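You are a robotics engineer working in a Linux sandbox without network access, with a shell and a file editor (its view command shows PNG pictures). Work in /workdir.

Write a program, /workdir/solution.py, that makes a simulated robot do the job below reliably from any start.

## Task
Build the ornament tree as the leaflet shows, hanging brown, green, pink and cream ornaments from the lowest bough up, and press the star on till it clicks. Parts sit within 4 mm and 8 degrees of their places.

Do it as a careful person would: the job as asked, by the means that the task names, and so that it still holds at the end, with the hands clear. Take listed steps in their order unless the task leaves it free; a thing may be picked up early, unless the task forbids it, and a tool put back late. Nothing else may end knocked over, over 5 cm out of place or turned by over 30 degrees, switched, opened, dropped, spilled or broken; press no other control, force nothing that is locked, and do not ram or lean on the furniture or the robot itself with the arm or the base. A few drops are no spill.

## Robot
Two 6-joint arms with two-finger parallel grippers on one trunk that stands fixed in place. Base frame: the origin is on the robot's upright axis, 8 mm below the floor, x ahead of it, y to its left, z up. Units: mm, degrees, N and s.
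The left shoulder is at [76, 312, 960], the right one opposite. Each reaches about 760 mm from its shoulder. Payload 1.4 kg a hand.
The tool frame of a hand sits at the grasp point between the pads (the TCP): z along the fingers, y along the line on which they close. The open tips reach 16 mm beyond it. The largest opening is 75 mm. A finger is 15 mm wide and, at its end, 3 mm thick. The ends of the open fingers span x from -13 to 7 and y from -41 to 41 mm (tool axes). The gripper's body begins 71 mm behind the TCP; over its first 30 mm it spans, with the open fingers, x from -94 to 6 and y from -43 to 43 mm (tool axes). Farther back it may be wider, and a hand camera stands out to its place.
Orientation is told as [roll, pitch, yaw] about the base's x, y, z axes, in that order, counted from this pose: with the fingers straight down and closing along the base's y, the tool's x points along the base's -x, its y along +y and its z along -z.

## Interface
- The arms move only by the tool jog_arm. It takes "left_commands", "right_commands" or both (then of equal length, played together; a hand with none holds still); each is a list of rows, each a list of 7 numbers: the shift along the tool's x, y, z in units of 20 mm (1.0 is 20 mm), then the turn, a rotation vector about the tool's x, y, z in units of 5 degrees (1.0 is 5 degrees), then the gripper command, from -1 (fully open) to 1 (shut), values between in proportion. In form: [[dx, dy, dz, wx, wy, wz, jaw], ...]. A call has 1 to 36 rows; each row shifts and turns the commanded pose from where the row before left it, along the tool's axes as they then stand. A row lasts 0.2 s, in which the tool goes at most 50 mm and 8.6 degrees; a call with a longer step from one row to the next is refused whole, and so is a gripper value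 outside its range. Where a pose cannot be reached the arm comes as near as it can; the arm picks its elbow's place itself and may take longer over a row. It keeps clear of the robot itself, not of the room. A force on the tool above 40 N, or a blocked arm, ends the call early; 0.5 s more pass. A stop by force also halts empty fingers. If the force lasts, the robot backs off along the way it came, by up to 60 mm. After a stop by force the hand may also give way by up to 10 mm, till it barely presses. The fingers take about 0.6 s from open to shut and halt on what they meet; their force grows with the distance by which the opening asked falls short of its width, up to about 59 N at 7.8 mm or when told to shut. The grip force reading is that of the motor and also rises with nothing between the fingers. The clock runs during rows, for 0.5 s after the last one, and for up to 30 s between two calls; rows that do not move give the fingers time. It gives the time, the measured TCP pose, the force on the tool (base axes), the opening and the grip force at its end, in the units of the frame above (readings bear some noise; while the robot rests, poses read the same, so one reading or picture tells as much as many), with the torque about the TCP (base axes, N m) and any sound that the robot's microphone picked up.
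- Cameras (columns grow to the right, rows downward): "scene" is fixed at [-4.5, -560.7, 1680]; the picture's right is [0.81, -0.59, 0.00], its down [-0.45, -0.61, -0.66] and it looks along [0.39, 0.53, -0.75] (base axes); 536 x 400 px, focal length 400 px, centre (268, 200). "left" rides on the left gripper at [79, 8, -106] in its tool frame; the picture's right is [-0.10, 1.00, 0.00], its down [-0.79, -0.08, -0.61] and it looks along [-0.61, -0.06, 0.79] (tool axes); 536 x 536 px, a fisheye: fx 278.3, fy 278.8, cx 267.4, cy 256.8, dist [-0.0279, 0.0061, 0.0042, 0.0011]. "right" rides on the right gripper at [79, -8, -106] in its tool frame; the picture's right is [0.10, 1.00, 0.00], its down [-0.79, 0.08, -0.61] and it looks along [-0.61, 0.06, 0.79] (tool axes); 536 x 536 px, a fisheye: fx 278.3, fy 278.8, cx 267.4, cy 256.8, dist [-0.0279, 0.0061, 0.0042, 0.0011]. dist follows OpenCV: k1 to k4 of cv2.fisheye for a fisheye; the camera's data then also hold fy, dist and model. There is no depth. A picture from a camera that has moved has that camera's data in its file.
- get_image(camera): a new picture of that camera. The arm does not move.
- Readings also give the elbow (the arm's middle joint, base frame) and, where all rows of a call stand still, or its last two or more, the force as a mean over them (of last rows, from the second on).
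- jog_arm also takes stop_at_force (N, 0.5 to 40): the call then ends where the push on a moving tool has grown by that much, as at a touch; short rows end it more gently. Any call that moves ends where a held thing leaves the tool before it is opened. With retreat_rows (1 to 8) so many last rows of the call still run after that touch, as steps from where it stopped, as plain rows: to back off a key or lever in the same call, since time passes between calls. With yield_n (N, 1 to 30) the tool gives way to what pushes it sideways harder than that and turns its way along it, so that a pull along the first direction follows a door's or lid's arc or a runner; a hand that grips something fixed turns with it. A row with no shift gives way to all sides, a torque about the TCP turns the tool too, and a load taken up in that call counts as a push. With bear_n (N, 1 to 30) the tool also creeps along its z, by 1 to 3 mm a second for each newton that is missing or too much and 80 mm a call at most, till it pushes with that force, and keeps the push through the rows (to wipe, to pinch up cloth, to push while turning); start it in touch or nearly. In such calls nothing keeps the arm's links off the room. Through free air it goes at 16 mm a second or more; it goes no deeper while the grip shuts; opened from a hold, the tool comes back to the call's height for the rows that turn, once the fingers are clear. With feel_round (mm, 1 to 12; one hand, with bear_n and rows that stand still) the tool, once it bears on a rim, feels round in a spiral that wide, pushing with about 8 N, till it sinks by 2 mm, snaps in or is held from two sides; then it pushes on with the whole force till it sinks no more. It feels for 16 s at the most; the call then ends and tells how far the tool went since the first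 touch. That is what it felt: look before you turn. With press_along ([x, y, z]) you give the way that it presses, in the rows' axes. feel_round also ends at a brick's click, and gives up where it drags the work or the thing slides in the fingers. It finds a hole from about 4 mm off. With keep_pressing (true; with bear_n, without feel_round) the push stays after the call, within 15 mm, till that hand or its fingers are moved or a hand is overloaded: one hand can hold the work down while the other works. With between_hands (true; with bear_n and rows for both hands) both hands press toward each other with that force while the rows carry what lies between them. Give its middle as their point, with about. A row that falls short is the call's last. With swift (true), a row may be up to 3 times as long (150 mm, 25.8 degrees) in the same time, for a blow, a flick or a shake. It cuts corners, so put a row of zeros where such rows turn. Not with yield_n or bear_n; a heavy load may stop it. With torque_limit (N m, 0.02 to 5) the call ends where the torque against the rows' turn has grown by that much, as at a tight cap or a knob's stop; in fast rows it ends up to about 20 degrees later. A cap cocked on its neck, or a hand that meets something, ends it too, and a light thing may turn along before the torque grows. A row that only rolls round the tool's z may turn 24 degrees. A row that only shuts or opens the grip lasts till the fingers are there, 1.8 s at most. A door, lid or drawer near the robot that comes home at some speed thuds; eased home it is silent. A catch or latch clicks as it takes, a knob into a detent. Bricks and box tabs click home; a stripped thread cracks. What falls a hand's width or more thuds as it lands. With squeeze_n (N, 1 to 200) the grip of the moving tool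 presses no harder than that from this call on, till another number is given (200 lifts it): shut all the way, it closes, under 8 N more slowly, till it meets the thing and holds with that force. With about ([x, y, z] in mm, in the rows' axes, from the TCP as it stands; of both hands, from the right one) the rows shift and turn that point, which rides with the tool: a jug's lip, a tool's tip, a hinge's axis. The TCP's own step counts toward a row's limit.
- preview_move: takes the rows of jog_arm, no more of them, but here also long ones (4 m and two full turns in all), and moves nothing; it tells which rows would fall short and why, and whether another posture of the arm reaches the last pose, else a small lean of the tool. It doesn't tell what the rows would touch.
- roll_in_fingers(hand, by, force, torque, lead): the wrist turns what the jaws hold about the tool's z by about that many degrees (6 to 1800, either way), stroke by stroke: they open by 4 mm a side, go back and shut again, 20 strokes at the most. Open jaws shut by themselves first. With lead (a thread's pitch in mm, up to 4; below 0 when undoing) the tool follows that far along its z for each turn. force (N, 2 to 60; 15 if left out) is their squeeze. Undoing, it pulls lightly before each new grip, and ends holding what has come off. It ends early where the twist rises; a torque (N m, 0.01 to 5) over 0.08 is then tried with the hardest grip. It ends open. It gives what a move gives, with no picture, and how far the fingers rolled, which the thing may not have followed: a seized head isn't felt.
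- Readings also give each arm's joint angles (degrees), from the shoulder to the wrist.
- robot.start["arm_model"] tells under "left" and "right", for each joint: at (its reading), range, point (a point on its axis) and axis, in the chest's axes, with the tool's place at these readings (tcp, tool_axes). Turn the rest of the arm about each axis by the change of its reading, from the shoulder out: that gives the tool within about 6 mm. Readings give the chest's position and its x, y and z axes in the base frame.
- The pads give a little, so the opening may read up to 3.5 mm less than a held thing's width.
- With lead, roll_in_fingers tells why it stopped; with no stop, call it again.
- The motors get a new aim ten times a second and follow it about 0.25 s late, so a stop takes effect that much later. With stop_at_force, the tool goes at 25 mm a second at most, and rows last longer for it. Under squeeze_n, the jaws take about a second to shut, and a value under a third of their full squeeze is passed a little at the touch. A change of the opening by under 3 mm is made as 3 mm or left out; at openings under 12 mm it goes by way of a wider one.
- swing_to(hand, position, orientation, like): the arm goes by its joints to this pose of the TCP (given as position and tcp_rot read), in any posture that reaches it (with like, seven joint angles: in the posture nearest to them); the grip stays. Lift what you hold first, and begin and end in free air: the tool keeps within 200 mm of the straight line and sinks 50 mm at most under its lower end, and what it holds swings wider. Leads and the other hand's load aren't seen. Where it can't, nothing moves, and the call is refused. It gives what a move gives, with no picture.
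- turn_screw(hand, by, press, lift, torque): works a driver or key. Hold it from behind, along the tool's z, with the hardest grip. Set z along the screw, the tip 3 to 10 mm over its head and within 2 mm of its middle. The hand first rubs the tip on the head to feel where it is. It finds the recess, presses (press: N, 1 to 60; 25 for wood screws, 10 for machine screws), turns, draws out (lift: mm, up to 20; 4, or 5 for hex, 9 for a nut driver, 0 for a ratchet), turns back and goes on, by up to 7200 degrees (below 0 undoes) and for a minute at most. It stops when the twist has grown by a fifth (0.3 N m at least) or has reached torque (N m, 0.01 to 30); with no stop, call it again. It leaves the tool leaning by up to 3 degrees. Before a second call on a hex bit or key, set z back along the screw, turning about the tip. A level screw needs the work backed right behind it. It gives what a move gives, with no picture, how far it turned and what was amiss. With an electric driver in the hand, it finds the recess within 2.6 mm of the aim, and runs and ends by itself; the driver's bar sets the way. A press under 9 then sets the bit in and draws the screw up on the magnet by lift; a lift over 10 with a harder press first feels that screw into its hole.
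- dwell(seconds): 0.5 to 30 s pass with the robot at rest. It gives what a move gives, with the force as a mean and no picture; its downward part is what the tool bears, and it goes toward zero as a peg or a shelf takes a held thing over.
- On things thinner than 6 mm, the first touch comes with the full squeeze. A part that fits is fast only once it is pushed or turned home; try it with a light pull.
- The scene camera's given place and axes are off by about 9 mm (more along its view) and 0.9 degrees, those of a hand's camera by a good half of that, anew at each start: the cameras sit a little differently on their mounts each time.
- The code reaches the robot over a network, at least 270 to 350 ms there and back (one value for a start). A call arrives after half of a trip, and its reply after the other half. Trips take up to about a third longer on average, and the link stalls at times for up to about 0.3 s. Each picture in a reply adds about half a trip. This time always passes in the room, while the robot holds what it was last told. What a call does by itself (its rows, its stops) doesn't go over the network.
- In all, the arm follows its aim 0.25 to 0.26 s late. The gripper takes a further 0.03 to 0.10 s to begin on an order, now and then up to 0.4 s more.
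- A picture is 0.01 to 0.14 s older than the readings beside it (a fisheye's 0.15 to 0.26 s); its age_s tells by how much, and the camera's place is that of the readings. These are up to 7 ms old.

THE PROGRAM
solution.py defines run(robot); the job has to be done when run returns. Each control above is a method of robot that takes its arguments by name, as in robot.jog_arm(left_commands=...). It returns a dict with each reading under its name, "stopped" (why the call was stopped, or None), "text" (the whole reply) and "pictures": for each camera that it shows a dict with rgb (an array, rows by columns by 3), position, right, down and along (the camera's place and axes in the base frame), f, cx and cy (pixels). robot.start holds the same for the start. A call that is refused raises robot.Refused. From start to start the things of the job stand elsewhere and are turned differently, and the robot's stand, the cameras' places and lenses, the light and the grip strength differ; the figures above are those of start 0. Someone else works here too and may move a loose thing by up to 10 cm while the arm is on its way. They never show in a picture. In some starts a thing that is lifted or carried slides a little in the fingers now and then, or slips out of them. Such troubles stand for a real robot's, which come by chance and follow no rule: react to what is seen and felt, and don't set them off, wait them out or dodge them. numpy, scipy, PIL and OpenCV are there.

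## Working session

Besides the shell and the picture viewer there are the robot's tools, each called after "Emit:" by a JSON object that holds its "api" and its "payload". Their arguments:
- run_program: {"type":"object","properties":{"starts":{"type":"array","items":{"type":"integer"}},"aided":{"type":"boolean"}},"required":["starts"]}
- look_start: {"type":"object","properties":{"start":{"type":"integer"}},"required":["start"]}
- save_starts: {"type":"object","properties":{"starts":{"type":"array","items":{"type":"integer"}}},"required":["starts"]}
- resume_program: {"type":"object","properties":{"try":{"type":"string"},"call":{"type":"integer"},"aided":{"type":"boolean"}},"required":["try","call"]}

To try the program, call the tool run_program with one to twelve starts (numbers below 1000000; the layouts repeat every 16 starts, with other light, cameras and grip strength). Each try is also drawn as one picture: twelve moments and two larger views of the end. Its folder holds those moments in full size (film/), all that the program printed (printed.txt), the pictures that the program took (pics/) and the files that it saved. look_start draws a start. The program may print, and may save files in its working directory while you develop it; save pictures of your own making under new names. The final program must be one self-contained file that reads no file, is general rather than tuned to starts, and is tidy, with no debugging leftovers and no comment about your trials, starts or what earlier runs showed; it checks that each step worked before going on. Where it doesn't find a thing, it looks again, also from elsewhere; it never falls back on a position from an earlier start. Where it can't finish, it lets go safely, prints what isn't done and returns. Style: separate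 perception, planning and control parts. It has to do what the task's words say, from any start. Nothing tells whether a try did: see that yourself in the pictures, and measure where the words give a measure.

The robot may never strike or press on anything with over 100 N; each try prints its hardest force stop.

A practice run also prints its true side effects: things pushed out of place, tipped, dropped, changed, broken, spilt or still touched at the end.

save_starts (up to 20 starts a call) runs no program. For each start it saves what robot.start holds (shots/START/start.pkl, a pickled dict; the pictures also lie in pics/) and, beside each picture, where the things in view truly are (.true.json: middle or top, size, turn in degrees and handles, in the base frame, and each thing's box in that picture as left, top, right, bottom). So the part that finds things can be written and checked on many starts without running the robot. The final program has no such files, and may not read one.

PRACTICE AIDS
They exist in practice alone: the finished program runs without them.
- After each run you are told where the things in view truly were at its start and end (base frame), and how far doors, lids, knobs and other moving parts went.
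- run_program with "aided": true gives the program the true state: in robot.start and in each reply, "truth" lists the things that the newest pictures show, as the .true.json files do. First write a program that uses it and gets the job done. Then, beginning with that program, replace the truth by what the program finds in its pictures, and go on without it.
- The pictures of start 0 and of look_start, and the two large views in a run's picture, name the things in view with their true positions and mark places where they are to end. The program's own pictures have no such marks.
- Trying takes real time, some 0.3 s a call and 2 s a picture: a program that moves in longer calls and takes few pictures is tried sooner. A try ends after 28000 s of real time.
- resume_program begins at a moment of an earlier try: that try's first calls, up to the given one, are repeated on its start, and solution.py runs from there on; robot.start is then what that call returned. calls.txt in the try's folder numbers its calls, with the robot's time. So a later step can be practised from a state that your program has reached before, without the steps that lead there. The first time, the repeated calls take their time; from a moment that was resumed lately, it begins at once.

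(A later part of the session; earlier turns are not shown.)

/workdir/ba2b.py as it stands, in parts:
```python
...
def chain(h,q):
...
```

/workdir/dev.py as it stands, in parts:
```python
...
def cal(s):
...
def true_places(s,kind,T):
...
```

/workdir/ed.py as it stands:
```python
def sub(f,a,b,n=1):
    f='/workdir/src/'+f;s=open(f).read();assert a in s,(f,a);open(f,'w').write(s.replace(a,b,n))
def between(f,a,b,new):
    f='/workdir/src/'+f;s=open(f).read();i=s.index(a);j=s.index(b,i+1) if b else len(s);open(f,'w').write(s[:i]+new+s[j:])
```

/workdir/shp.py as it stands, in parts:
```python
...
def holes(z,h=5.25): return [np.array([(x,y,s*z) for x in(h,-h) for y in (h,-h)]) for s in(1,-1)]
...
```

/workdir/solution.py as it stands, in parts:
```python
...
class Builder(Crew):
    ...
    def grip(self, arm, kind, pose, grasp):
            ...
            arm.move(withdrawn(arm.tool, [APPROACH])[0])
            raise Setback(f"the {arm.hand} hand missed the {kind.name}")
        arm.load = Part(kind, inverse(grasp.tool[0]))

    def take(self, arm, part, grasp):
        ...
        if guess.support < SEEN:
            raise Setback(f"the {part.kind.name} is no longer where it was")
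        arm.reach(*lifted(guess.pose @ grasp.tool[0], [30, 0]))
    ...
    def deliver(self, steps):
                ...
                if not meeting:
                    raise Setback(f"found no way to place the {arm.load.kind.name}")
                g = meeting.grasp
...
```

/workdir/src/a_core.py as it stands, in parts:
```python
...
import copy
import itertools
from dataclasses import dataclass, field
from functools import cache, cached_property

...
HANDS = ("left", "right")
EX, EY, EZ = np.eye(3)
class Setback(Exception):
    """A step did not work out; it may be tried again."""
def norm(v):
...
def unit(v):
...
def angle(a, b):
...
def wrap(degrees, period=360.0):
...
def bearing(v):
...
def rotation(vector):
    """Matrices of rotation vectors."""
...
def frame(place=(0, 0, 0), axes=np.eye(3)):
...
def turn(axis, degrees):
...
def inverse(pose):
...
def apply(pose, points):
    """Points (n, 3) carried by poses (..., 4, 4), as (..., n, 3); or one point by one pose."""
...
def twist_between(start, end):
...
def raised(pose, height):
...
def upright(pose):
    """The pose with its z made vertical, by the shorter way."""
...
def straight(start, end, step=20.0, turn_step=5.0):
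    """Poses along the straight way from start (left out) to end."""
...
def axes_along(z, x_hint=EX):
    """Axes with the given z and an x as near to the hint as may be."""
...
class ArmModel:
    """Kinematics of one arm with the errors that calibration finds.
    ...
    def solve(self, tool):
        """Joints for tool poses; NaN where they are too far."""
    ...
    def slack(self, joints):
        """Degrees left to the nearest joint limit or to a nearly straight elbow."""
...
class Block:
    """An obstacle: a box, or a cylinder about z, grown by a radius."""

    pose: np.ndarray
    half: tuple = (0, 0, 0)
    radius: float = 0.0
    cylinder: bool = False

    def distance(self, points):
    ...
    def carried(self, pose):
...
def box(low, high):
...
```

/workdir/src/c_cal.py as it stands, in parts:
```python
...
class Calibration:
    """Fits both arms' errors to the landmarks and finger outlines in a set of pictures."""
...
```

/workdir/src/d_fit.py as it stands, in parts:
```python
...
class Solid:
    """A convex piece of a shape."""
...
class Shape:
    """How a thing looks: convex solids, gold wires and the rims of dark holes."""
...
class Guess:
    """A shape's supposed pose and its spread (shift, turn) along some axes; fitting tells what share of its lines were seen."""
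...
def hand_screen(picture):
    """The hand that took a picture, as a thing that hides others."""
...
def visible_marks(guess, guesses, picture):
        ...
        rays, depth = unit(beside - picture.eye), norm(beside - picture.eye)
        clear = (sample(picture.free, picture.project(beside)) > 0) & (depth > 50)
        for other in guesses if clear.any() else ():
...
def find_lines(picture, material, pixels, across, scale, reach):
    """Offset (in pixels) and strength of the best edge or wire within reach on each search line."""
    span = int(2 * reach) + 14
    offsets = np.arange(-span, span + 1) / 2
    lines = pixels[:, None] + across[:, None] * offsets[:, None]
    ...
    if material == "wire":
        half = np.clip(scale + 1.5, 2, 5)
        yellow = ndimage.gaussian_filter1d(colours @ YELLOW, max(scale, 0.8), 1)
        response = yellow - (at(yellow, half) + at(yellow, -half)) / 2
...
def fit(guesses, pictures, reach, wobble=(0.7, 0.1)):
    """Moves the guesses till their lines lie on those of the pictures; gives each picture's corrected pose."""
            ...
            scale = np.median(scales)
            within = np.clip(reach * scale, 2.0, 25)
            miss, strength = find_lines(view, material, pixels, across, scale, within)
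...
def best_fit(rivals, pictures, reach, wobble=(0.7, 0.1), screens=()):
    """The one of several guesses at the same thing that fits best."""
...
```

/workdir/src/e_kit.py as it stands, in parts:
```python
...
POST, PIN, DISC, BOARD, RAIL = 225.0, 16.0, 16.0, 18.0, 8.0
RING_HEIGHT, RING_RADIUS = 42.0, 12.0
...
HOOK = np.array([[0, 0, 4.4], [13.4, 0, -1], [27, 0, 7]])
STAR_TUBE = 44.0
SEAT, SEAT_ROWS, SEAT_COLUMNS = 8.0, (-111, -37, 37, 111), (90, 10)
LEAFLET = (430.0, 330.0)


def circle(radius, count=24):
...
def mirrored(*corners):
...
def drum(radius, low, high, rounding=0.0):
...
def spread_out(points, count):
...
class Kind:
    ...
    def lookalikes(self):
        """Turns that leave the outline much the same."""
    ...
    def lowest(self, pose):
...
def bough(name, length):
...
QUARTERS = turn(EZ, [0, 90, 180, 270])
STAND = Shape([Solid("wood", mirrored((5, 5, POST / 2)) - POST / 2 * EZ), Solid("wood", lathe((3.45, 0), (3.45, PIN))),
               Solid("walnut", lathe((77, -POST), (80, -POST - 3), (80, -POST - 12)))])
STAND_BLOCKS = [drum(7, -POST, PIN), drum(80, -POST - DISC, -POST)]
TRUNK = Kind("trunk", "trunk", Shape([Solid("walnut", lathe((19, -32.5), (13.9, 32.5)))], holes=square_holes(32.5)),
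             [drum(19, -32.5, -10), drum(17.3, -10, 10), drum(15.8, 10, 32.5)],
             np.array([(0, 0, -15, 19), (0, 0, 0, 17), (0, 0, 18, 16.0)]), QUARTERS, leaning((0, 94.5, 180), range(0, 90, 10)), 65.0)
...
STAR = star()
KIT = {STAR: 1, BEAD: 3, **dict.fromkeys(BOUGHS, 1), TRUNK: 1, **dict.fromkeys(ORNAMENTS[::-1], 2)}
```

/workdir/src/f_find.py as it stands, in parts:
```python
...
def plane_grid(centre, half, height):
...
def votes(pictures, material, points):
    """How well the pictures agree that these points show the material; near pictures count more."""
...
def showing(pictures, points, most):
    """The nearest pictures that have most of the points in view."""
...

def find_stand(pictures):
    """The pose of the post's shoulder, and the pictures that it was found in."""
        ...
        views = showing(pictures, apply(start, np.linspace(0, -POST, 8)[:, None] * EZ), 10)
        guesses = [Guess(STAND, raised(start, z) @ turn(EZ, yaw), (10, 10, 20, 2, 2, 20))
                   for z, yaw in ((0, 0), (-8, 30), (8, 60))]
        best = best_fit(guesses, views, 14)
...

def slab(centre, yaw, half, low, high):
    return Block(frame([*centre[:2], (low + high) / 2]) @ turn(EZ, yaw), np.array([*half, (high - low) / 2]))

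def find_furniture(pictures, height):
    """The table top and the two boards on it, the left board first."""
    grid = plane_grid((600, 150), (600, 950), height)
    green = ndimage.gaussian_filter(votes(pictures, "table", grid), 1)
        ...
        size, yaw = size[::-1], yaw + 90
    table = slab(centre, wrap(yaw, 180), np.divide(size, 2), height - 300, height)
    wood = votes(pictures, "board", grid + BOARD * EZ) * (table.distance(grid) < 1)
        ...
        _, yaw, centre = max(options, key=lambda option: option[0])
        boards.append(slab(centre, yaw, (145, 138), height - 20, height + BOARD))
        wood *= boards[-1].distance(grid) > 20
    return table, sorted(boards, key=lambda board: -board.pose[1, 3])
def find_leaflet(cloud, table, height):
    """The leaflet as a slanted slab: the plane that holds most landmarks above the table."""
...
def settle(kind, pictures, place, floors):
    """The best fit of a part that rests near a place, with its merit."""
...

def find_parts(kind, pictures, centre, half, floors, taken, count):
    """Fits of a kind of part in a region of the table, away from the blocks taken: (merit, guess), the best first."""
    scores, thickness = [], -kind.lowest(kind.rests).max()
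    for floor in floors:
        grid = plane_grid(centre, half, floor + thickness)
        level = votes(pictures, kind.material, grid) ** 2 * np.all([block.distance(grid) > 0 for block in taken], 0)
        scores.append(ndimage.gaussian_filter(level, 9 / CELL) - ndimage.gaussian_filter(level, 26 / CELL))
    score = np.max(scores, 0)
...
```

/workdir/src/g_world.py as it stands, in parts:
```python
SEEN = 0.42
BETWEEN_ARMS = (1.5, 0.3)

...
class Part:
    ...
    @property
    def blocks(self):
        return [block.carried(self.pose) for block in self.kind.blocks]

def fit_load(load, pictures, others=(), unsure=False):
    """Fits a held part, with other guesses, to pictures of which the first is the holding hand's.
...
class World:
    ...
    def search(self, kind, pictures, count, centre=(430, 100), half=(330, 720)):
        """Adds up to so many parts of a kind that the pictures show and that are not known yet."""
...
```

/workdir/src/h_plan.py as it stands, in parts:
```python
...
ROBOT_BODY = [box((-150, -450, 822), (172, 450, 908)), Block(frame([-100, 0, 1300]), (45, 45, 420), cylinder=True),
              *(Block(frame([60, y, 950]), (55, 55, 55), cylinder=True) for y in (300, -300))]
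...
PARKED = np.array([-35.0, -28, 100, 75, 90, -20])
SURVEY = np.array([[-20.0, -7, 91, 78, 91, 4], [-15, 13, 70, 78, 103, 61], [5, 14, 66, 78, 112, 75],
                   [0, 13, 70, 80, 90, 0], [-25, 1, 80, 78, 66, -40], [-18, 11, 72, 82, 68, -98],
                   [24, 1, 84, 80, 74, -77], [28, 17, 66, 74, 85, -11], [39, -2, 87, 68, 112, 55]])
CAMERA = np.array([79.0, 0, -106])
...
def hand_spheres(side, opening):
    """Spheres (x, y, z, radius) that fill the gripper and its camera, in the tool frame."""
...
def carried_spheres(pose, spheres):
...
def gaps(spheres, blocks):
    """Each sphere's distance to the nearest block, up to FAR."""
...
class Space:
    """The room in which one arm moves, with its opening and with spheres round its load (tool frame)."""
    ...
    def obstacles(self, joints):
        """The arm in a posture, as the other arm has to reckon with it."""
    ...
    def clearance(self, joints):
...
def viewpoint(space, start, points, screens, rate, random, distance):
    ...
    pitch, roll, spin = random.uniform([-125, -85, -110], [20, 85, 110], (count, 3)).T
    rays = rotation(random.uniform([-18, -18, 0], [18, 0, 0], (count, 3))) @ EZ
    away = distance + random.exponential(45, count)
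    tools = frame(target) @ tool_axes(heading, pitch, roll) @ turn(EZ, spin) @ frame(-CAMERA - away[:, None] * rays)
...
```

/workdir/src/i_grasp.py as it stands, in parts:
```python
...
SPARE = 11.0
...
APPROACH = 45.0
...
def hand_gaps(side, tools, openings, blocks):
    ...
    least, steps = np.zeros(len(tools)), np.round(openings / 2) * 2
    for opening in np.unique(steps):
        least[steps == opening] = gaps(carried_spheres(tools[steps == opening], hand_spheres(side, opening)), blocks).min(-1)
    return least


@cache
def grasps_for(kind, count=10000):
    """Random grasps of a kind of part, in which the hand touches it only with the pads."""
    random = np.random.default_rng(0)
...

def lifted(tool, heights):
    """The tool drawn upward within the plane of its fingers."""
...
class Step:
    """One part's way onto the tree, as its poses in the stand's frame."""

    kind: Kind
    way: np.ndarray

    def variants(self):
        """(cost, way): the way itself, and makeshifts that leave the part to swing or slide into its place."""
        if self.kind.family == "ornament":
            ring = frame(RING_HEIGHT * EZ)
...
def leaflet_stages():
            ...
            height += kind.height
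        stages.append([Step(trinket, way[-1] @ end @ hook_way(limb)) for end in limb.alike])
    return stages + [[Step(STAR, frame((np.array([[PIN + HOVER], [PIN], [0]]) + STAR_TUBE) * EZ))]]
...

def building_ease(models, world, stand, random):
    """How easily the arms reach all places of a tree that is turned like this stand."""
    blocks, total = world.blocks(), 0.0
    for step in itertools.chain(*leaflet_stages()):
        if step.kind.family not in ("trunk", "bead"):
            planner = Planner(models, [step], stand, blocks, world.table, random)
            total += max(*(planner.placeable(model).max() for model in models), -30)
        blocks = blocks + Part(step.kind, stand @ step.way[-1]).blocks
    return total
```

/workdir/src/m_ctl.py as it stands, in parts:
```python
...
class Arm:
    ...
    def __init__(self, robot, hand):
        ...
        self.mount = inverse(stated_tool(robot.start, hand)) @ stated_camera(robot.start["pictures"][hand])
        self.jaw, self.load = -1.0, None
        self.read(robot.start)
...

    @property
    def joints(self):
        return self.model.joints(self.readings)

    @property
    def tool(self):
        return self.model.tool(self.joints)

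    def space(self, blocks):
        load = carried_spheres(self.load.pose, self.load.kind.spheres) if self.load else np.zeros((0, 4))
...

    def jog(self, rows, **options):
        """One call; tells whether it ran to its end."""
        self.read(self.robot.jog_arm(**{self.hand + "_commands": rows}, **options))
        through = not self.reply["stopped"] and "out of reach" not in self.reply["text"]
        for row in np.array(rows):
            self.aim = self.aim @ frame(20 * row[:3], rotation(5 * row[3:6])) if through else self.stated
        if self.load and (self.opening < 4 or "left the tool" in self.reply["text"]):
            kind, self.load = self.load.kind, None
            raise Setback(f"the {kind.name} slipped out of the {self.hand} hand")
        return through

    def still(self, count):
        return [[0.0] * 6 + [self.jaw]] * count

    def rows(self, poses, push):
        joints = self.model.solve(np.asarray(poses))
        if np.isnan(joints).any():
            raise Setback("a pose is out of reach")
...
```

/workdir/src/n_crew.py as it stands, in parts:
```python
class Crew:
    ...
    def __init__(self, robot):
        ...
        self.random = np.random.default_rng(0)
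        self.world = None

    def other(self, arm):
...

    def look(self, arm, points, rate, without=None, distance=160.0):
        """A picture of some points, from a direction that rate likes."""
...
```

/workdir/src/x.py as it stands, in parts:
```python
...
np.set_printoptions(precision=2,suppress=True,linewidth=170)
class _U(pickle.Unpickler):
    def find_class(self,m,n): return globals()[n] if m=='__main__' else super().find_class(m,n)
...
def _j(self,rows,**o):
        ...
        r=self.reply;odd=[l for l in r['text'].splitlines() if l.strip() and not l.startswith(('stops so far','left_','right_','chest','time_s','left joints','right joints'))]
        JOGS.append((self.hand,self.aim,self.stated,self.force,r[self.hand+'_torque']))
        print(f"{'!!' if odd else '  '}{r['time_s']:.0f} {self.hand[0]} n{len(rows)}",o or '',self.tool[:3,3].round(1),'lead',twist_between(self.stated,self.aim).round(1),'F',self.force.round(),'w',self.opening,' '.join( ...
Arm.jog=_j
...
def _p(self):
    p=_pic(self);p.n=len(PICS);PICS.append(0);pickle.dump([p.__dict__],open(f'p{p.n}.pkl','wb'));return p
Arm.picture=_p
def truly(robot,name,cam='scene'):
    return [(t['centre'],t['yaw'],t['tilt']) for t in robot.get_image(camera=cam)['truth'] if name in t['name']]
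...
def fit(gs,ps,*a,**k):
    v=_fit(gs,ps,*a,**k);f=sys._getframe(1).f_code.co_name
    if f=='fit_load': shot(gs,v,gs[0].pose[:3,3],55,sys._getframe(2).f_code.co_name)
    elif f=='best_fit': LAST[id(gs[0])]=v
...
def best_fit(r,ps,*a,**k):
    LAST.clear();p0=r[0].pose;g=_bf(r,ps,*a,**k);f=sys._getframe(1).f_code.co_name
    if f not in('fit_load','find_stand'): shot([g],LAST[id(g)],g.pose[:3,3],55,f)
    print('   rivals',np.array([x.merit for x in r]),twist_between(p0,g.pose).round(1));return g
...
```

```bash
cd /workdir && cp -r src src_ctx4a && python3 - <<'EOF'
from ed import *
# --- fitting near the lens
sub('d_fit.py','''    span = int(2 * reach) + 14
''','''    half = np.clip(1.2 * scale + 1.3, 2, 10)
    span = int(2 * reach + 2 * half) + 8
''')
sub('d_fit.py','''        half = np.clip(scale + 1.5, 2, 5)
''','')
sub('d_fit.py','np.clip(reach * scale, 2.0, 25)','np.clip(reach * scale, 2.0, 40)')
sub('d_fit.py','(depth > 50)','(depth > 35)')
# --- boards, stand
sub('e_kit.py','LEAFLET = (','BOARD_HALF = (141.0, 136.0, BOARD / 2)\nLEAFLET = (')
sub('f_find.py','''        boards.append(slab(centre, yaw, (145, 138), height - 20, height + BOARD))
''','''        start = frame([*centre, height + BOARD / 2]) @ turn(EZ, yaw)
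        guess = Guess(Shape([Solid("board", mirrored(BOARD_HALF))]), start, (10, 10, 2, 0.3, 0.3, 4))
        fit([guess], showing(pictures, apply(start, circle(140, 8)), 6), 16)
        boards.append(Block(upright(guess.pose), BOARD_HALF))
''')
between('f_find.py','def slab(','def find_furniture','')
sub('f_find.py','''slab(centre, wrap(yaw, 180), np.divide(size, 2), height - 300, height)''','''Block(frame([*centre, height - 150]) @ turn(EZ, wrap(yaw, 180)), np.array([*size, 300]) / 2)''')
sub('f_find.py','def find_stand(pictures):','def find_stand(pictures, shape=STAND):')
sub('f_find.py','''        guesses = [Guess(STAND, raised(start, z) @ turn(EZ, yaw), (10, 10, 20, 2, 2, 20))
                   for z, yaw in ((0, 0), (-8, 30), (8, 60))]''','''        guesses = [Guess(shape, raised(start, z) @ turn(EZ, yaw), (10, 10, 20, 2, 2, 20))
                   for z, yaw in zip(itertools.cycle((0, -8, 8)), range(0, 180, 10 if shape.wires else 60))]''')
# --- grasps
between('i_grasp.py','@cache\ndef grasps_for','def lifted','''@cache
def grasps_for(kind):
    """Random grasps of a kind of part, in which the hand touches it only with the pads."""
    random, count = np.random.default_rng(0), {"bough": 40000, "star": 24000}.get(kind.family, 10000)
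    spin, depth, style = random.uniform([0, 2, 0], [360, 7, 1], (count, 3)).T
    spot, (slant, carrying, placing) = np.zeros((count, 3)), np.zeros((3, count))
    if kind.family == "bough":
        length, flat, askew = kind.shape.wires[0][0, 0], style < 0.2, style > 0.4
        spot[:, 0] = random.uniform(8 - length, length - 8, count) * np.where(askew, 1, random.random(count))
        spin = random.choice([0, 180], count)
        slant = askew * random.uniform(-40, 40, count) + flat * random.choice([-90, 90], count)
        across, lean = np.interp(abs(spot[:, 0]), [16, length], [25, 13]), np.radians(abs(slant))
        width = across * np.cos(lean) + 12 * np.sin(lean)
        # A slanted grip holds two opposite edges, of which one lies deeper between the fingers.
        stagger = askew * abs(across * np.sin(lean) - 12 * np.cos(lean))
        depth = depth + 5 * ~flat - stagger / 2 * (lean > 0.2)
        carrying = -abs(spot[:, 0]) / np.where(flat, 80, 20) - askew * (1 + lean * 4)
        # Held by its edges, a bough would pivot in the fingers and jam on the post.
        placing = np.where(flat, -abs(spot[:, 0]) / 20, -np.inf)
    elif kind.family == "trunk":
        spot[:, 2] = random.uniform(-18, 23, count)
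        width, carrying = 34 - 0.16 * spot[:, 2], -abs(spot[:, 2]) / 60
    elif kind.family == "bead":
        width = np.full(count, 31.0)
    elif kind.family == "star":
        # By the tube, by the faces, across two neighbouring points, or from a point to the opposite notch.
        style, point = np.digitize(style, [0.35, 0.5, 0.75]), 72 * random.integers(5, size=count)
        point, outward = point * (style > 1), np.choose(style, [random.uniform(-40, -32, count), random.uniform(0, 8, count), -19, 4])
        spot = outward[:, None] * (rotation(point[:, None] * EY) @ EZ)
        over = random.choice([0, 180], count)
        spin, slant = np.choose(style, [spin, over, 90, 90]), np.choose(style, [0, 0, point + over, point + over + 90])
        width, depth = np.choose(style, [20.0, 10, 35, 50]), depth + np.choose(style, [5, 4, 6, 6])
        carrying, placing = np.choose(style, [0, 0, -2, -3]), np.choose(style, [0, -1, -np.inf, -np.inf])
    else:
        slant, width = random.normal(0, 4 if "drop" in kind.name else 30, count), np.full(count, 44.0)
        carrying = -abs(slant) / 90
    tool = frame(spot) @ turn(EZ, spin) @ turn(EX, slant) @ turn(EY, random.uniform(0, 360, count)) @ frame(-depth[:, None] * EZ)
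    return Grasps(tool, width, carrying - (depth / 16) ** 2, placing)[hand_gaps(1, tool, width + 6, kind.blocks) > 0]


''')
sub('i_grasp.py','''    for opening in np.unique(steps):
        least[steps == opening] = gaps(carried_spheres(tools[steps == opening], hand_spheres(side, opening)), blocks).min(-1)
''','''    for opening in np.unique(steps):
        chosen = np.flatnonzero(steps == opening)
        for batch in np.array_split(chosen, len(chosen) // 2000 + 1):
            least[batch] = gaps(carried_spheres(tools[batch], hand_spheres(side, opening)), blocks).min(-1)
''')
between('i_grasp.py','def building_ease',None,'''def building_ease(models, world, stand, random):
    """How easily the arms reach all places of a tree that is turned like this stand."""
    blocks, total = world.blocks(), 0.0
    for step in itertools.chain(*leaflet_stages()):
        if step.kind.family in ("bough", "ornament"):
            planner = Planner(models, [step], stand, blocks, world.table, random)
            total += max(*(planner.placeable(model).max() for model in models), -10)
            if step.kind.family == "ornament" and gaps(carried_spheres(stand @ step.way, step.kind.spheres), world.blocks()).min() < 0:
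                total -= 50
        blocks = blocks + Part(step.kind, stand @ step.way[-1]).blocks
    return total


def unloading(model, load, opening, blocks, table, random, count=6000):
    """A tool pose in which a held part all but rests on a free spot of the table."""
    kind = load.kind
    spots = apply(table.pose, random.uniform(-1, 1, (count, 3)) * (table.half - 90) * [1, 1, 0] + table.half * EZ)
    tilt, drop = random.exponential(8, count), 2 + random.exponential(6, count)
    poses = turn(EZ, random.uniform(0, 360, count)) @ turn(EX, tilt) @ turn(EZ, random.uniform(0, 360, count))
    poses = poses @ random.choice(kind.rests.reshape(-1, 4, 4), count) @ random.choice(kind.alike, count)
    poses = frame(spots) @ raised(poses, drop - kind.lowest(poses))
    room = gaps(carried_spheres(poses, kind.spheres), [block for block in blocks if block is not table]).min(-1)
    tools = poses @ inverse(load.pose)
    legs = [(np.concatenate([lifted(tools, [0, APPROACH]), withdrawn(tools, [APPROACH])], 1), np.full(count, opening + SPARE), blocks)]
    merit = ease(model, legs, room > 10) + room / 15 - tilt / 8 - drop / 5
    if merit.max() == -np.inf:
        raise Setback(f"found no place to put the {kind.name} down")
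    return tools[merit.argmax()]


''')
# --- viewpoints
sub('h_plan.py','''    rays = rotation(random.uniform([-18, -18, 0], [18, 0, 0], (count, 3))) @ EZ
''','''    inward = random.uniform(0, 20, count)
    rays = rotation(np.column_stack([random.uniform(-1, 1, count) * (18 + inward), -inward, 0 * inward])) @ EZ
''')
# --- world
between('g_world.py','def fit_load',None,'''def without_holes(shape):
    return Shape(shape.solids, shape.wires)


def fit_load(load, pictures, others=(), unsure=False):
    """Fits a held part, with other guesses, to pictures of which the first is the holding hand's.

    Gives the part's fit, and for each picture the correction that carries fitted poses into its arm's reckoning.
    """
    kind, tool, hand = load.kind, pictures[0].tool, hand_screen(pictures[0])
    turned = kind.family in ("trunk", "bead")

    def best_of(poses):
        rivals = [Guess(kind.shape, tool @ pose, (5, 1, 5, 12, 12, 12), tool[:3, :3]) for pose in poses]
        best = best_fit(rivals, pictures, 8, BETWEEN_ARMS, [hand])
        return best if best.merit > rivals[0].merit + 0.03 else rivals[0]

    held = Guess(kind.shape, tool @ load.pose, (3, 1, 3, 3, 6, 3), tool[:3, :3])
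    if unsure:
        held = best_of(load.pose @ kind.lookalikes[:1 if kind.family == "bough" else None])
        if held.merit < CLEAR:
            held = best_of([inverse(tool) @ held.pose, *(turn(EY, [15, -15, 32, -32, 55, -55, 80, -80]) @ load.pose)])
    views = fit([held, *others, hand], pictures, 9 if unsure else 6, BETWEEN_ARMS)
    if held.support > SEEN:
        pose = inverse(views[0].tool) @ held.pose
        if turned and held.seen.get("hole", 0) < SEEN:
            pose[:3, :3] = axes_along(pose[:3, 2], load.pose[:3, 0])
        load.pose, held.pose = pose, views[0].tool @ pose
    return held, [picture.tool @ inverse(view.tool) for picture, view in zip(pictures, views)]


class World:
    """What is known of the table: furniture, stand, loose parts, and by step the parts built in (stand frame)."""

    def __init__(self, pictures, cloud, stand):
        self.stand, self.height, self.built = stand, stand[2, 3] - POST - DISC, {}
        self.table = find_table(pictures, self.height)
        depth, width, top = self.table.half
        room = [box((-900, width + 30, -300), (900, width + 300, 1200)),
                box((depth + 30, -900, -300), (depth + 300, 900, 1200)),
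                box((-depth, -width - 600, 0), (depth, -width, top + 30)),
                box((-depth, -width - 600, 0), (depth, -width - 100, top + 160))]
        self.fixtures = [self.table, find_leaflet(cloud, self.table, self.height), *(block.carried(self.table.pose) for block in room)]
        self.take_stock(pictures)

    def take_stock(self, pictures):
        """Finds the boards and all loose parts afresh."""
        self.boards, self.loose = find_boards(pictures, self.table, self.height), []
        self.boards += [drum(24, 0, BOARD / 2 + SEAT).carried(self.boards[1].pose @ frame([x, y, 0]))
                        for x, y in itertools.product(SEAT_ROWS, SEAT_COLUMNS)]
        for kind in KIT:
            for merit, part in self.suspects(kind, pictures, self.missing(kind) + 1) if self.missing(kind) else ():
                if merit > SEEN and self.missing(kind) and self.vacant(part.place):
                    self.loose.append(part)

    def missing(self, kind):
        return KIT[kind] - sum(part.kind is kind for part in self.loose + self.tree)

    def vacant(self, place):
        return all(norm(place - part.place) > 24 for part in self.loose + self.tree)

    def floors(self, kind):
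        return self.height + np.array([0, BOARD] + [BOARD + RAIL] * (kind.family == "bough"))

    def suspects(self, kind, pictures, count):
        """(merit, part) for what might be parts of a kind that are not known yet, the likeliest first."""
        taken = [Block(b.pose, b.half, b.radius + 3, b.cylinder) for part in self.loose + self.tree for b in part.blocks]
        taken.append(drum(92 if kind is TRUNK else 14, -POST - DISC, 0).carried(self.stand))
        found = find_parts(kind, pictures, self.table, self.floors(kind), taken, 6 if kind.family == "bough" else count)
        return [(merit, Part(kind, guess.pose)) for merit, guess in found if merit > 0.15]

    def examine(self, part, pictures):
        """Takes a loose part's pose from close pictures; tells whether it is still there."""
        kind = part.kind
        _, found = settle(kind, pictures, part.place, self.floors(kind))
        starts = [part.pose] + ([found.pose] if found else [])
        best = best_fit([Guess(kind.shape, start @ twin, (5, 5, 4, 8, 8, 15)) for start in starts for twin in kind.lookalikes],
                        pictures, 5)
        if best.merit > SEEN:
            part.pose = upright(best.pose) if abs(best.pose[2, 2]) > 0.995 else best.pose
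        return best.merit > SEEN

    def square_up(self, pictures):
        """Takes the place and turn of the square post from close pictures; tells whether it is still there."""
        shape = self.tree_guess().shape
        yaws = range(-80, 91, 10) if shape.wires else (0, 22, 45, -22)
        best = best_fit([Guess(shape, self.stand @ turn(EZ, yaw), (8, 8, 4, 0.5, 0.5, 20)) for yaw in yaws], pictures, 10, BETWEEN_ARMS)
        if best.merit > CLEAR:
            self.stand = upright(best.pose)
        return best.merit > CLEAR

    def tree_guess(self, without=None):
        solids, wires = list(STAND.solids), []
        for part in self.built.values():
            if part is not without:
                hangs = part.kind.family == "ornament"
                solids += [Solid("" if hangs else s.material, apply(part.pose, s.corners)) for s in part.kind.shape.solids]
                wires += [apply(part.pose, wire) for wire in part.kind.shape.wires if not hangs]
        return Guess(Shape(solids, wires), self.stand, (4, 4, 3, 0.4, 0.4, 1.5))

    def confirm(self, step, pictures):
        """Counts a step's part as built in if the pictures show it in its place."""
        kind, place, tree = step.kind, step.way[-1], self.tree_guess()
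        fit([tree], pictures, 10)
        yaws = {"bough": (0, 5, -5, 12, -12), "ornament": (0, 25, -25)}.get(kind.family, [0])
        rivals = [Guess(without_holes(kind.shape), tree.pose @ place @ turn(EZ, yaw), (4, 4, 4, 4, 4, 10)) for yaw in yaws]
        guess = best_fit(rivals, pictures, 7, screens=[tree])
        pose = inverse(tree.pose) @ guess.pose
        print('CONFIRM', twist_between(place, pose).round(1))
        if guess.merit > SEEN and norm((pose - place)[:3, 3]) < (12 if kind.family == "ornament" else 4):
            self.stand, self.built[step] = upright(tree.pose), Part(kind, place)
            if kind.family == "bough":
                swivel = bearing(pose[:3, 0]) - bearing(place[:3, 0])
                play = np.clip(wrap(swivel), -PLAY, PLAY)
                self.stand, self.built[step].pose = self.stand @ turn(EZ, swivel - play), place @ turn(EZ, play)
        return step in self.built

    def bed(self, part):
        """What a loose part lies on, reckoned from the part itself."""
        level = part.kind.lowest(part.pose)
        on_rails = part.kind.family == "bough" and level > self.height + BOARD + 3
        floor = drum(130 if on_rails else 60, -20, 0).carried(frame([*part.place[:2], level - on_rails * (RAIL + 2)]))
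        return [floor] + [box((-31, -17, -14), (31, 17, -6)).carried(part.pose)] * bool(on_rails)

    @property
    def tree(self):
        return [Part(part.kind, self.stand @ part.pose) for part in self.built.values()]

    def blocks(self, without=None):
        parts = [block for part in self.loose + self.tree if part is not without for block in part.blocks]
        return ROBOT_BODY + self.fixtures + self.boards + [block.carried(self.stand) for block in STAND_BLOCKS] + parts


''')
sub('g_world.py','SEEN = 0.42\n','SEEN, CLEAR = 0.42, 0.6\n')
sub('e_kit.py','STAR_TUBE = 44.0\n','STAR_TUBE = 44.0\n# How far a square hole can turn on the post.\nPLAY = 3.0\n')
sub('f_find.py','''def find_furniture(pictures, height):
    """The table top and the two boards on it, the left board first."""
''','''def find_table(pictures, height):
''')
sub('f_find.py','''    table = Block(frame([*centre, height - 150]) @ turn(EZ, wrap(yaw, 180)), np.array([*size, 300]) / 2)
''','''    return Block(frame([*centre, height - 150]) @ turn(EZ, wrap(yaw, 180)), np.array([*size, 300]) / 2)


def find_boards(pictures, table, height):
    """The two boards on the table, the left one first."""
    grid = plane_grid((600, 150), (600, 950), height)
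''')
sub('f_find.py','''def find_parts(kind, pictures, centre, half, floors, taken, count):
    """Fits of a kind of part in a region of the table, away from''','''def find_parts(kind, pictures, table, floors, taken, count):
    """Fits of a kind of part on the table, away from''')
sub('f_find.py','''        grid = plane_grid(centre, half, floor + thickness)
        level = votes(pictures, kind.material, grid) ** 2 * np.all([block.distance(grid) > 0 for block in taken], 0)
''','''        grid = plane_grid((430, 100), (330, 720), floor + thickness)
        wanted = np.all([table.distance(grid - 100 * EZ) < 10] + [block.distance(grid) > 0 for block in taken], 0)
        level = votes(pictures, kind.material, grid) ** 2 * wanted
''')
# --- control
between('m_ctl.py','    def jog(','    def still(','''    def jog(self, rows, **options):
        """One call; tells whether it ran to its end."""
        try:
            self.read(self.robot.jog_arm(**{self.hand + "_commands": rows}, **options))
        except self.robot.Refused as refusal:
            raise Setback(f"a move of the {self.hand} arm was refused") from refusal
        text = self.reply["text"]
        self.clicked |= bool(re.search("heard:.*(snap|click)", text))
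        through = not self.reply["stopped"] and "out of reach" not in text
        for row in np.array(rows):
            self.aim = self.aim @ frame(20 * row[:3], rotation(5 * row[3:6])) if through else self.stated
        if self.load and (self.opening < 0.4 * self.grasp.width[0] or "left the tool" in text):
            kind, self.load = self.load.kind, None
            raise Setback(f"the {kind.name} slipped out of the {self.hand} hand")
        return through

''')
sub('m_ctl.py','self.jaw, self.load = -1.0, None','self.jaw, self.load, self.grasp, self.clicked = -1.0, None, None, False')
sub('m_ctl.py','''    def space(self, blocks):''','''    @property
    def hold(self):
        """The grasp as it has turned out."""
        return Grasps(inverse(self.load.pose)[None], np.array([self.opening]), np.zeros(1), self.grasp.placing)

    def space(self, blocks):''')
sub('a_core.py','import itertools\n','import itertools\nimport re\n')
between('n_crew.py','    def look(',None,'''    def look(self, arm, points, rate, without=None, distance=160.0, keep_off=()):
        """A picture of some points, from a direction that rate likes."""
        other = self.other(arm)
        space = arm.space([*self.blocks(), *keep_off, *(other.obstacles if other.load else [])])
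        screens = self.blocks(without) + (Space(other.model, [], other.opening).obstacles(other.joints) if other.load else [])
        joints = viewpoint(space, arm.joints, points, screens, rate, self.random, distance)
        if not other.load and in_sight(points, apply(arm.model.tool(joints), CAMERA)[None], other.obstacles)[0] < 1:
            self.travel(other, PARKED)
        self.go(arm, joints)
        return arm.picture()


''')
sub('n_crew.py','''    def blocks(self''','''    @property
    def holder(self):
        return next((arm for arm in self.arms if arm.load), None)

    def nearest(self, place):
        """The free arm that is nearest to a place."""
        return min(self.arms, key=lambda arm: (bool(arm.load), norm(arm.model.base[:3, 3] - place)))

    def blocks(self''')
EOF
cat > src/o_scout.py <<'EOF'
# =============================================================================
# The job: looking
# =============================================================================

def telling_points(part):
    """The points of a part that tell most about how it is turned."""
    if part.kind.family == "ornament":
        return apply(part.pose, part.kind.shape.wires[0][:-1:8])
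    if part.kind.family == "star":
        return apply(part.pose, np.array([[0, 0, -STAR_TUBE], [0, 0, -30], [15, 0, 0], [-15, 0, 0]]))
    return apply(part.pose, part.kind.shape.holes[int(part.pose[2, 2] < 0)])


class Scout(Crew):
    """Takes the pictures that keep the knowledge of the table up to date."""

    def overview(self, jitter):
        """Pictures of the whole table, from postures that differ from the usual ones by up to the jitter."""
        pictures = []
        for arm in self.arms:
            self.go(arm, PARKED)
        for arm in self.arms:
            if not arm.load:
                arm.open_to(75)
                postures = SURVEY + self.random.uniform(-jitter, jitter, SURVEY.shape) * [1, 0.3, 0.3, 0.3, 1, 1]
                for joints in postures[arm.space(self.blocks()).clearance(postures) > 0]:
                    self.travel(arm, joints)
                    pictures.append(arm.picture())
                self.travel(arm, PARKED)
        return pictures

    def survey(self, jitter):
        """Calibrates the arms and finds all that is on the table."""
        self.unfold()
        pictures = self.overview(jitter)
        models = {hand: ArmModel(hand) for hand in HANDS}
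        calibration = Calibration(pictures, models)
        stand, views = find_stand(pictures)
        calibration.level(np.degrees(np.cross(EZ, stand[:3, 2])), views)
        self.world = World(pictures, calibration.cloud, find_stand(pictures)[0])
        for arm in self.arms:
            arm.model = models[arm.hand]
        for kind in KIT:
            self.follow_up(kind, pictures)

    def follow_up(self, kind, pictures):
        """Looks closely at whatever might be a missing part of a kind."""
        world = self.world
        for _, part in world.suspects(kind, pictures, 6)[:3] if world.missing(kind) > 0 else ():
            if world.missing(kind) and world.vacant(part.place):
                world.loose.append(part)
                self.examine(part)

    def two_views(self, part, points, slope, distance):
        arm = self.nearest(part.place)
        first = self.look(arm, points, lambda toward: -abs(angle(toward, EZ) - slope) / 15, part, distance)
        seen = first.eye - part.place
        return [first, self.look(arm, points, lambda toward: toward[:, 2] - abs(angle(toward, seen) - 45) / 12, part, distance)]

    def examine(self, part):
        """Tells whether a loose part is where it is thought to be, and forgets it if not."""
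        pictures = self.two_views(part, np.vstack([telling_points(part), [part.place] * 2]), 20, 160)
        if not self.world.examine(part, pictures):
            self.world.loose.remove(part)
        return part in self.world.loose

    def find(self, kind):
        """A loose part of a kind, freshly examined; it is looked for anew if it is not where it was."""
        world = self.world
        for jitter in (0, 4, 12):
            if jitter:
                pictures = self.overview(jitter)
                world.take_stock(pictures)
                self.follow_up(kind, pictures)
            parts = [part for part in world.loose if part.kind is kind]
            if parts:
                part = min(parts, key=lambda part: (part.refusals, norm(part.place - world.stand[:3, 3])))
                if self.examine(part):
                    return part
        raise Setback(f"found no {kind.name}")

    def circle_post(self, distance):
        """Pictures of the post from four directions that differ in how they meet its faces."""
        points, bearings, pictures = apply(self.world.stand, np.array([[0, 0, 0], [0, 0, -50]])), [], []

        def novelty(toward):
            apart = np.min([abs(wrap(bearing(toward) - seen, 90)) for seen in bearings], 0, initial=22)
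            return apart / 8 - abs(toward[:, 2] - 0.35)

        for _ in range(4):
            pictures.append(self.look(self.nearest(points[0]), points, novelty, distance=distance))
            bearings.append(bearing(pictures[-1].eye - points[0]))
        return pictures

    def study_post(self):
        """Measures the stand from near by; it is looked for anew if it is not where it was."""
        world = self.world
        distance = 220 if len(world.built) > 1 else 140
        if not world.square_up(self.circle_post(distance)):
            world.stand = upright(find_stand(self.overview(4), world.tree_guess().shape)[0])
            if not world.square_up(self.circle_post(distance)):
                raise Setback("the post is not to be seen")

    def side_view(self, arm, points=(), keep_off=(), steep=None):
        """The other hand's picture of a held part, across the holding hand's view and unlike the views of it so far."""
        held = Part(arm.load.kind, arm.tool @ arm.load.pose)
        own, axis = unit(apply(arm.tool, CAMERA) - held.place), held.pose[:3, 2] * np.sign(held.pose[2, 2])
        steep = {"trunk": 0.7, "bead": 0.7, "bough": 0.55}.get(held.kind.family, 0.35)

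        def rate(toward):
            repeats = sum(np.exp(-(angle(toward, seen) / 25) ** 2) for seen in self.views)
            return -2 * (toward @ own) ** 2 - 12 * steep * (toward @ axis - steep) ** 2 - 2 * repeats

        picture = self.look(self.other(arm), np.vstack([telling_points(held), *points]), rate, keep_off=keep_off)
        self.views.append(picture.eye - held.place)
        return picture

    def confirm(self, step):
        """Tells whether a step's part is in its place."""
        world = self.world
        part = Part(step.kind, world.stand @ step.way[-1])
        world.loose.append(part)
        try:
            slope = 40 if step.kind.family == "bough" else 60
            pictures = self.two_views(part, apply(part.pose, spread_out(step.kind.corners, 6)), slope, 190)
        finally:
            world.loose.remove(part)
        return world.confirm(step, pictures)

    def review(self):
        """Looks over the ornaments once more, and takes those that no longer hang off the list of built parts."""
        world, pictures = self.world, self.circle_post(260)
        for step in [step for step in world.built if step.kind.family == "ornament"]:
            del world.built[step]
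            if not world.confirm(step, pictures):
                self.confirm(step)


EOF
cat > src/p_job.py <<'EOF'
# =============================================================================
# The job: building
# =============================================================================

SQUEEZE = {"trunk": 30, "bead": 30, "bough": 200, "ornament": 4, "star": 200}
LEEWAYS = (0, 3, 6)
PATIENCE = 8


class Builder(Scout):
    def __init__(self, robot):
        super().__init__(robot)
        # The step at which the part in hand was last brought to the tree, and the setbacks since it was taken up.
        self.tried, self.fumbles = None, 0

    def planners(self, steps, without=None):
        """Planners that put up with more and more makeshifts."""
        world, models = self.world, [arm.model for arm in self.arms]
        return (Planner(models, steps, world.stand, world.blocks(without), world.table, self.random, leeway) for leeway in LEEWAYS)

    def grip(self, arm, kind, grasp):
        arm.shut(SQUEEZE[kind.family])
        if not 0.55 * grasp.width[0] < arm.opening < grasp.width[0] + 6:
            arm.open_to(grasp.width[0] + SPARE)
            arm.move(withdrawn(arm.tool, [APPROACH])[0], touching=True)
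            raise Setback(f"the {arm.hand} hand missed the {kind.name}")
        arm.load, arm.grasp = Part(kind, inverse(grasp.tool[0])), grasp

    def let_go(self, arm):
        arm.load = None
        arm.open_to(arm.grasp.width[0] + SPARE)
        arm.move(withdrawn(arm.tool, [APPROACH])[0], touching=True)

    def take(self, arm, part, grasp):
        arm.open_to(grasp.width[0] + SPARE)
        self.go(arm, arm.model.solve(lifted(part.pose @ grasp.tool[0], [APPROACH])[0]))
        guess = best_fit([Guess(part.kind.shape, part.pose, (2.5, 2.5, 1, 0.5, 0.5, 1))], [arm.picture()], 6, (0.01, 0.01))
        if guess.merit < SEEN:
            raise Setback(f"the {part.kind.name} is no longer where it was")
        arm.reach(*lifted(guess.pose @ grasp.tool[0], [30, 0]))
        self.grip(arm, part.kind, grasp)
        self.world.loose.remove(part)
        self.fumbles, self.views = 0, []
        arm.move(raised(arm.tool, PIN + 4), lifted(arm.tool, [APPROACH])[0], touching=True, rest=1)
        fit_load(arm.load, [arm.picture()], unsure=part.kind.family == "bough")

    def fetch(self, steps):
        part = self.find(steps[0].kind)
        part.refusals += 1
        for planner in self.planners(steps, part):
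            if choice := planner.pick(part, self.world.bed(part)):
                merit, model, grasp = choice
                print('PICK', model.side, round(merit, 1), planner.leeway, grasp.tool[0, :3, 3].round(), grasp.tool[0, :3, 1], grasp.tool[0, :3, 2])
                return self.take(self.arms[model.side < 0], part, grasp)
        raise Setback(f"found no way to take the {part.kind.name} to its place")

    def hand_over(self, giver, meeting):
        taker, load, grasp = self.other(giver), giver.load, meeting.grasp
        self.go(giver, meeting.joints)
        taker.open_to(grasp.width[0] + SPARE)
        self.go(taker, taker.model.solve(withdrawn(giver.tool @ load.pose @ grasp.tool[0], [APPROACH])[0]))
        expected = load.pose
        held, (_, correction) = fit_load(load, [giver.picture(), taker.picture()])
        if held.support < SEEN:
            raise Setback(f"the {load.kind.name} has shifted in the fingers")
        # The taker follows the part's shift, but only so far that it keeps clear of the giver's fingers.
        if norm(twist_between(expected @ grasp.tool[0], load.pose @ grasp.tool[0]) / [8, 8, 8, 15, 15, 15]) < 1:
            taker.reach(*withdrawn(correction @ held.pose @ grasp.tool[0], [35, 0]))
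            self.grip(taker, load.kind, grasp)
            self.let_go(giver)

    def put_down(self, arm):
        load = arm.load
        tool = unloading(arm.model, load, arm.opening, self.blocks(), self.world.table, self.random)
        self.go(arm, arm.model.solve(lifted(tool, [APPROACH])[0]))
        arm.feel(straight(arm.tool, tool, 5), stop_at_force=12)
        self.world.loose.append(Part(load.kind, arm.tool @ load.pose))
        self.tried = None
        self.let_go(arm)

    def aim_at(self, arm, route, unsure=False):
        """The tool's poses along a route, from both hands' pictures of the held part and the tree."""
        world, kind = self.world, route.step.kind
        limb = world.built.get(route.step.limb)
        tree = world.tree_guess(limb)
        target = Guess(without_holes(limb.kind.shape), world.stand @ limb.pose, (4, 4, 3, 1, 1.5, 2)) if limb else tree
        pictures = [arm.picture(), self.other(arm).picture()]
        held, (correction, _) = fit_load(arm.load, pictures, [tree, target][:1 + bool(limb)], unsure)
        if min(held.support, target.merit) < SEEN:
            raise Setback(f"the {kind.name} and the tree are not both to be seen")
        stand = correction @ target.pose @ (inverse(limb.pose) if limb else frame())
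        if not limb:
            world.stand = upright(stand)
        return stand @ route.way @ inverse(arm.load.pose)

    def line_up(self, arm, planner, route):
        """Brings the held part to the start of a route and gives the tool's poses along it; None if its grasp won't do."""
        tools = self.world.stand @ route.way @ inverse(arm.load.pose)
        self.go(arm, arm.model.solve(tools[0]))
        goal = apply(self.world.stand, apply(route.way[1], (RING_HEIGHT + 8) * EZ) if route.step.limb else (PIN + 4) * EZ)
        self.side_view(arm, [goal] * 4, arm.space([]).obstacles(arm.model.solve(raised(tools[1], -10))))
        tools = self.aim_at(arm, route, unsure=True)
        print('HOVER', twist_between(arm.tool, tools[0]).round(1))
        if norm(twist_between(arm.tool, tools[0])) < 20 and planner.placing(arm.model, arm.hold, route, strict=False)[0] > -np.inf:
            for _ in range(3):
                arm.move(tools[0], rest=1)
                tools = self.aim_at(arm, route)
                print('HOVER', twist_between(arm.tool, tools[0]).round(1))
                if norm(twist_between(arm.tool, tools[0]) / [2, 2, 4, 3, 3, 3]) < (2.5 if route.step.limb else 1):
                    break
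            return tools

    def enter(self, arm, route, rim):
        """Works a part's hole over the post or the pin, wiggling it the more the more often that has failed."""
        round_hole, axis = route.step.kind is STAR, frame(self.world.stand[:3, 3])
        arm.reach(raised(rim, 4 if round_hole else PIN + 4), step=4)
        arm.move(raised(rim, 3), step=4)
        phases, size = np.linspace(0, 6 * np.pi, 19), 1 + self.fumbles * 0.7
        if round_hole:
            wiggle = frame(1.5 * size * np.sin(phases / 6)[:, None] * (rotation(np.degrees(phases)[:, None] * EZ) @ EX))
        else:
            wiggle = axis @ turn(EZ, WIGGLE * size * np.sin(phases)) @ inverse(axis)
        poses = raised(wiggle @ rim, np.linspace(0, -7, len(phases)))
        poses = [*poses[arm.model.slack(arm.model.solve(poses)) > 1], *raised(rim, [-9, -11])]
        arm.feel(poses, push=1.5, rest=1)
        tools = self.aim_at(arm, route)
        print('ENTRY', twist_between(tools[1], arm.tool).round(1))
        part, aim = arm.tool @ arm.load.pose, tools[1] @ arm.load.pose
        if part[2, 3] > aim[2, 3] - 4 or norm((part - aim)[:2, 3]) > 4:
            raise Setback(f"the {route.step.kind.name} did not go onto the post")
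        return raised(arm.tool, (tools[2] @ arm.load.pose)[2, 3] - part[2, 3])

    def thread(self, arm, route, tools):
        """Lets a part down the post in so loose a hold that it cannot jam: a bough just rests on the lower finger."""
        seat = raised(self.enter(arm, route, tools[1]), 4)
        way = straight(arm.tool, seat, 6)
        self.make_room(arm, arm.model.solve(way))
        arm.load = None
        if route.step.kind.family == "bough":
            arm.open_to(arm.opening + 8)
        arm.feel(way, squeeze_n=5, stop_at_force=12)
        print('SEAT', twist_between(seat, arm.tool).round(1))

    def hang(self, arm, route, tools):
        arm.move(tools[1], step=5)
        arm.move(raised(tools[2], 1), step=3)

    def press_on(self, arm, route, tools):
        arm.clicked = False
        seat, push = self.enter(arm, route, tools[1]), 0
        for harder in STAR_PUSHES:
            if arm.clicked or not arm.feel([seat] * 3, np.linspace(push, harder, 4)[1:]):
                break
            push = harder
            print('PRESS', push, twist_between(seat, arm.tool).round(1))
        arm.feel([seat] * 4, np.linspace(push, 0, 5)[1:])
        if not arm.clicked:
            raise Setback("the star did not click")

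    def place(self, arm, route, tools):
        self.tried = route.step
        try:
            {"ornament": self.hang, "star": self.press_on}.get(route.step.kind.family, self.thread)(arm, route, tools)
        except Setback:
            if arm.load:
                arm.move(raised(arm.tool, tools[0][2, 3] - arm.tool[2, 3]), tools[0], step=4, touching=True)
            raise
        self.let_go(arm)

    def deliver(self, steps):
        """Takes the held part one move nearer to its place: onto the tree if that can be done, else into the other hand."""
        arm = self.holder
        for planner in self.planners(steps):
            if route := planner.route_for(arm.model, arm.hold):
                print('ROUTE', arm.hand, route.cost)
                tools = self.line_up(arm, planner, route)
                return None if tools is None else self.place(arm, route, tools)
            if meeting := planner.meeting(arm.model, arm.hold):
                g = meeting.grasp
                print('PASS', round(meeting.merit, 1), g.tool[0, :3, 3].round(), g.tool[0, :3, 1], g.tool[0, :3, 2])
                return self.hand_over(arm, meeting)
        raise Setback(f"found no way to place the {arm.load.kind.name}")

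    def recover(self, steps):
        """After a setback: finds out afresh what the hands hold and how the stand stands."""
        for arm in self.arms:
            if arm.load:
                arm.jog(arm.still(5))
            elif arm.jaw == 1:
                arm.open_to(arm.opening + SPARE)
        arm = self.holder
        if arm:
            self.fumbles += 1
            if self.fumbles > 3:
                return self.put_down(arm)
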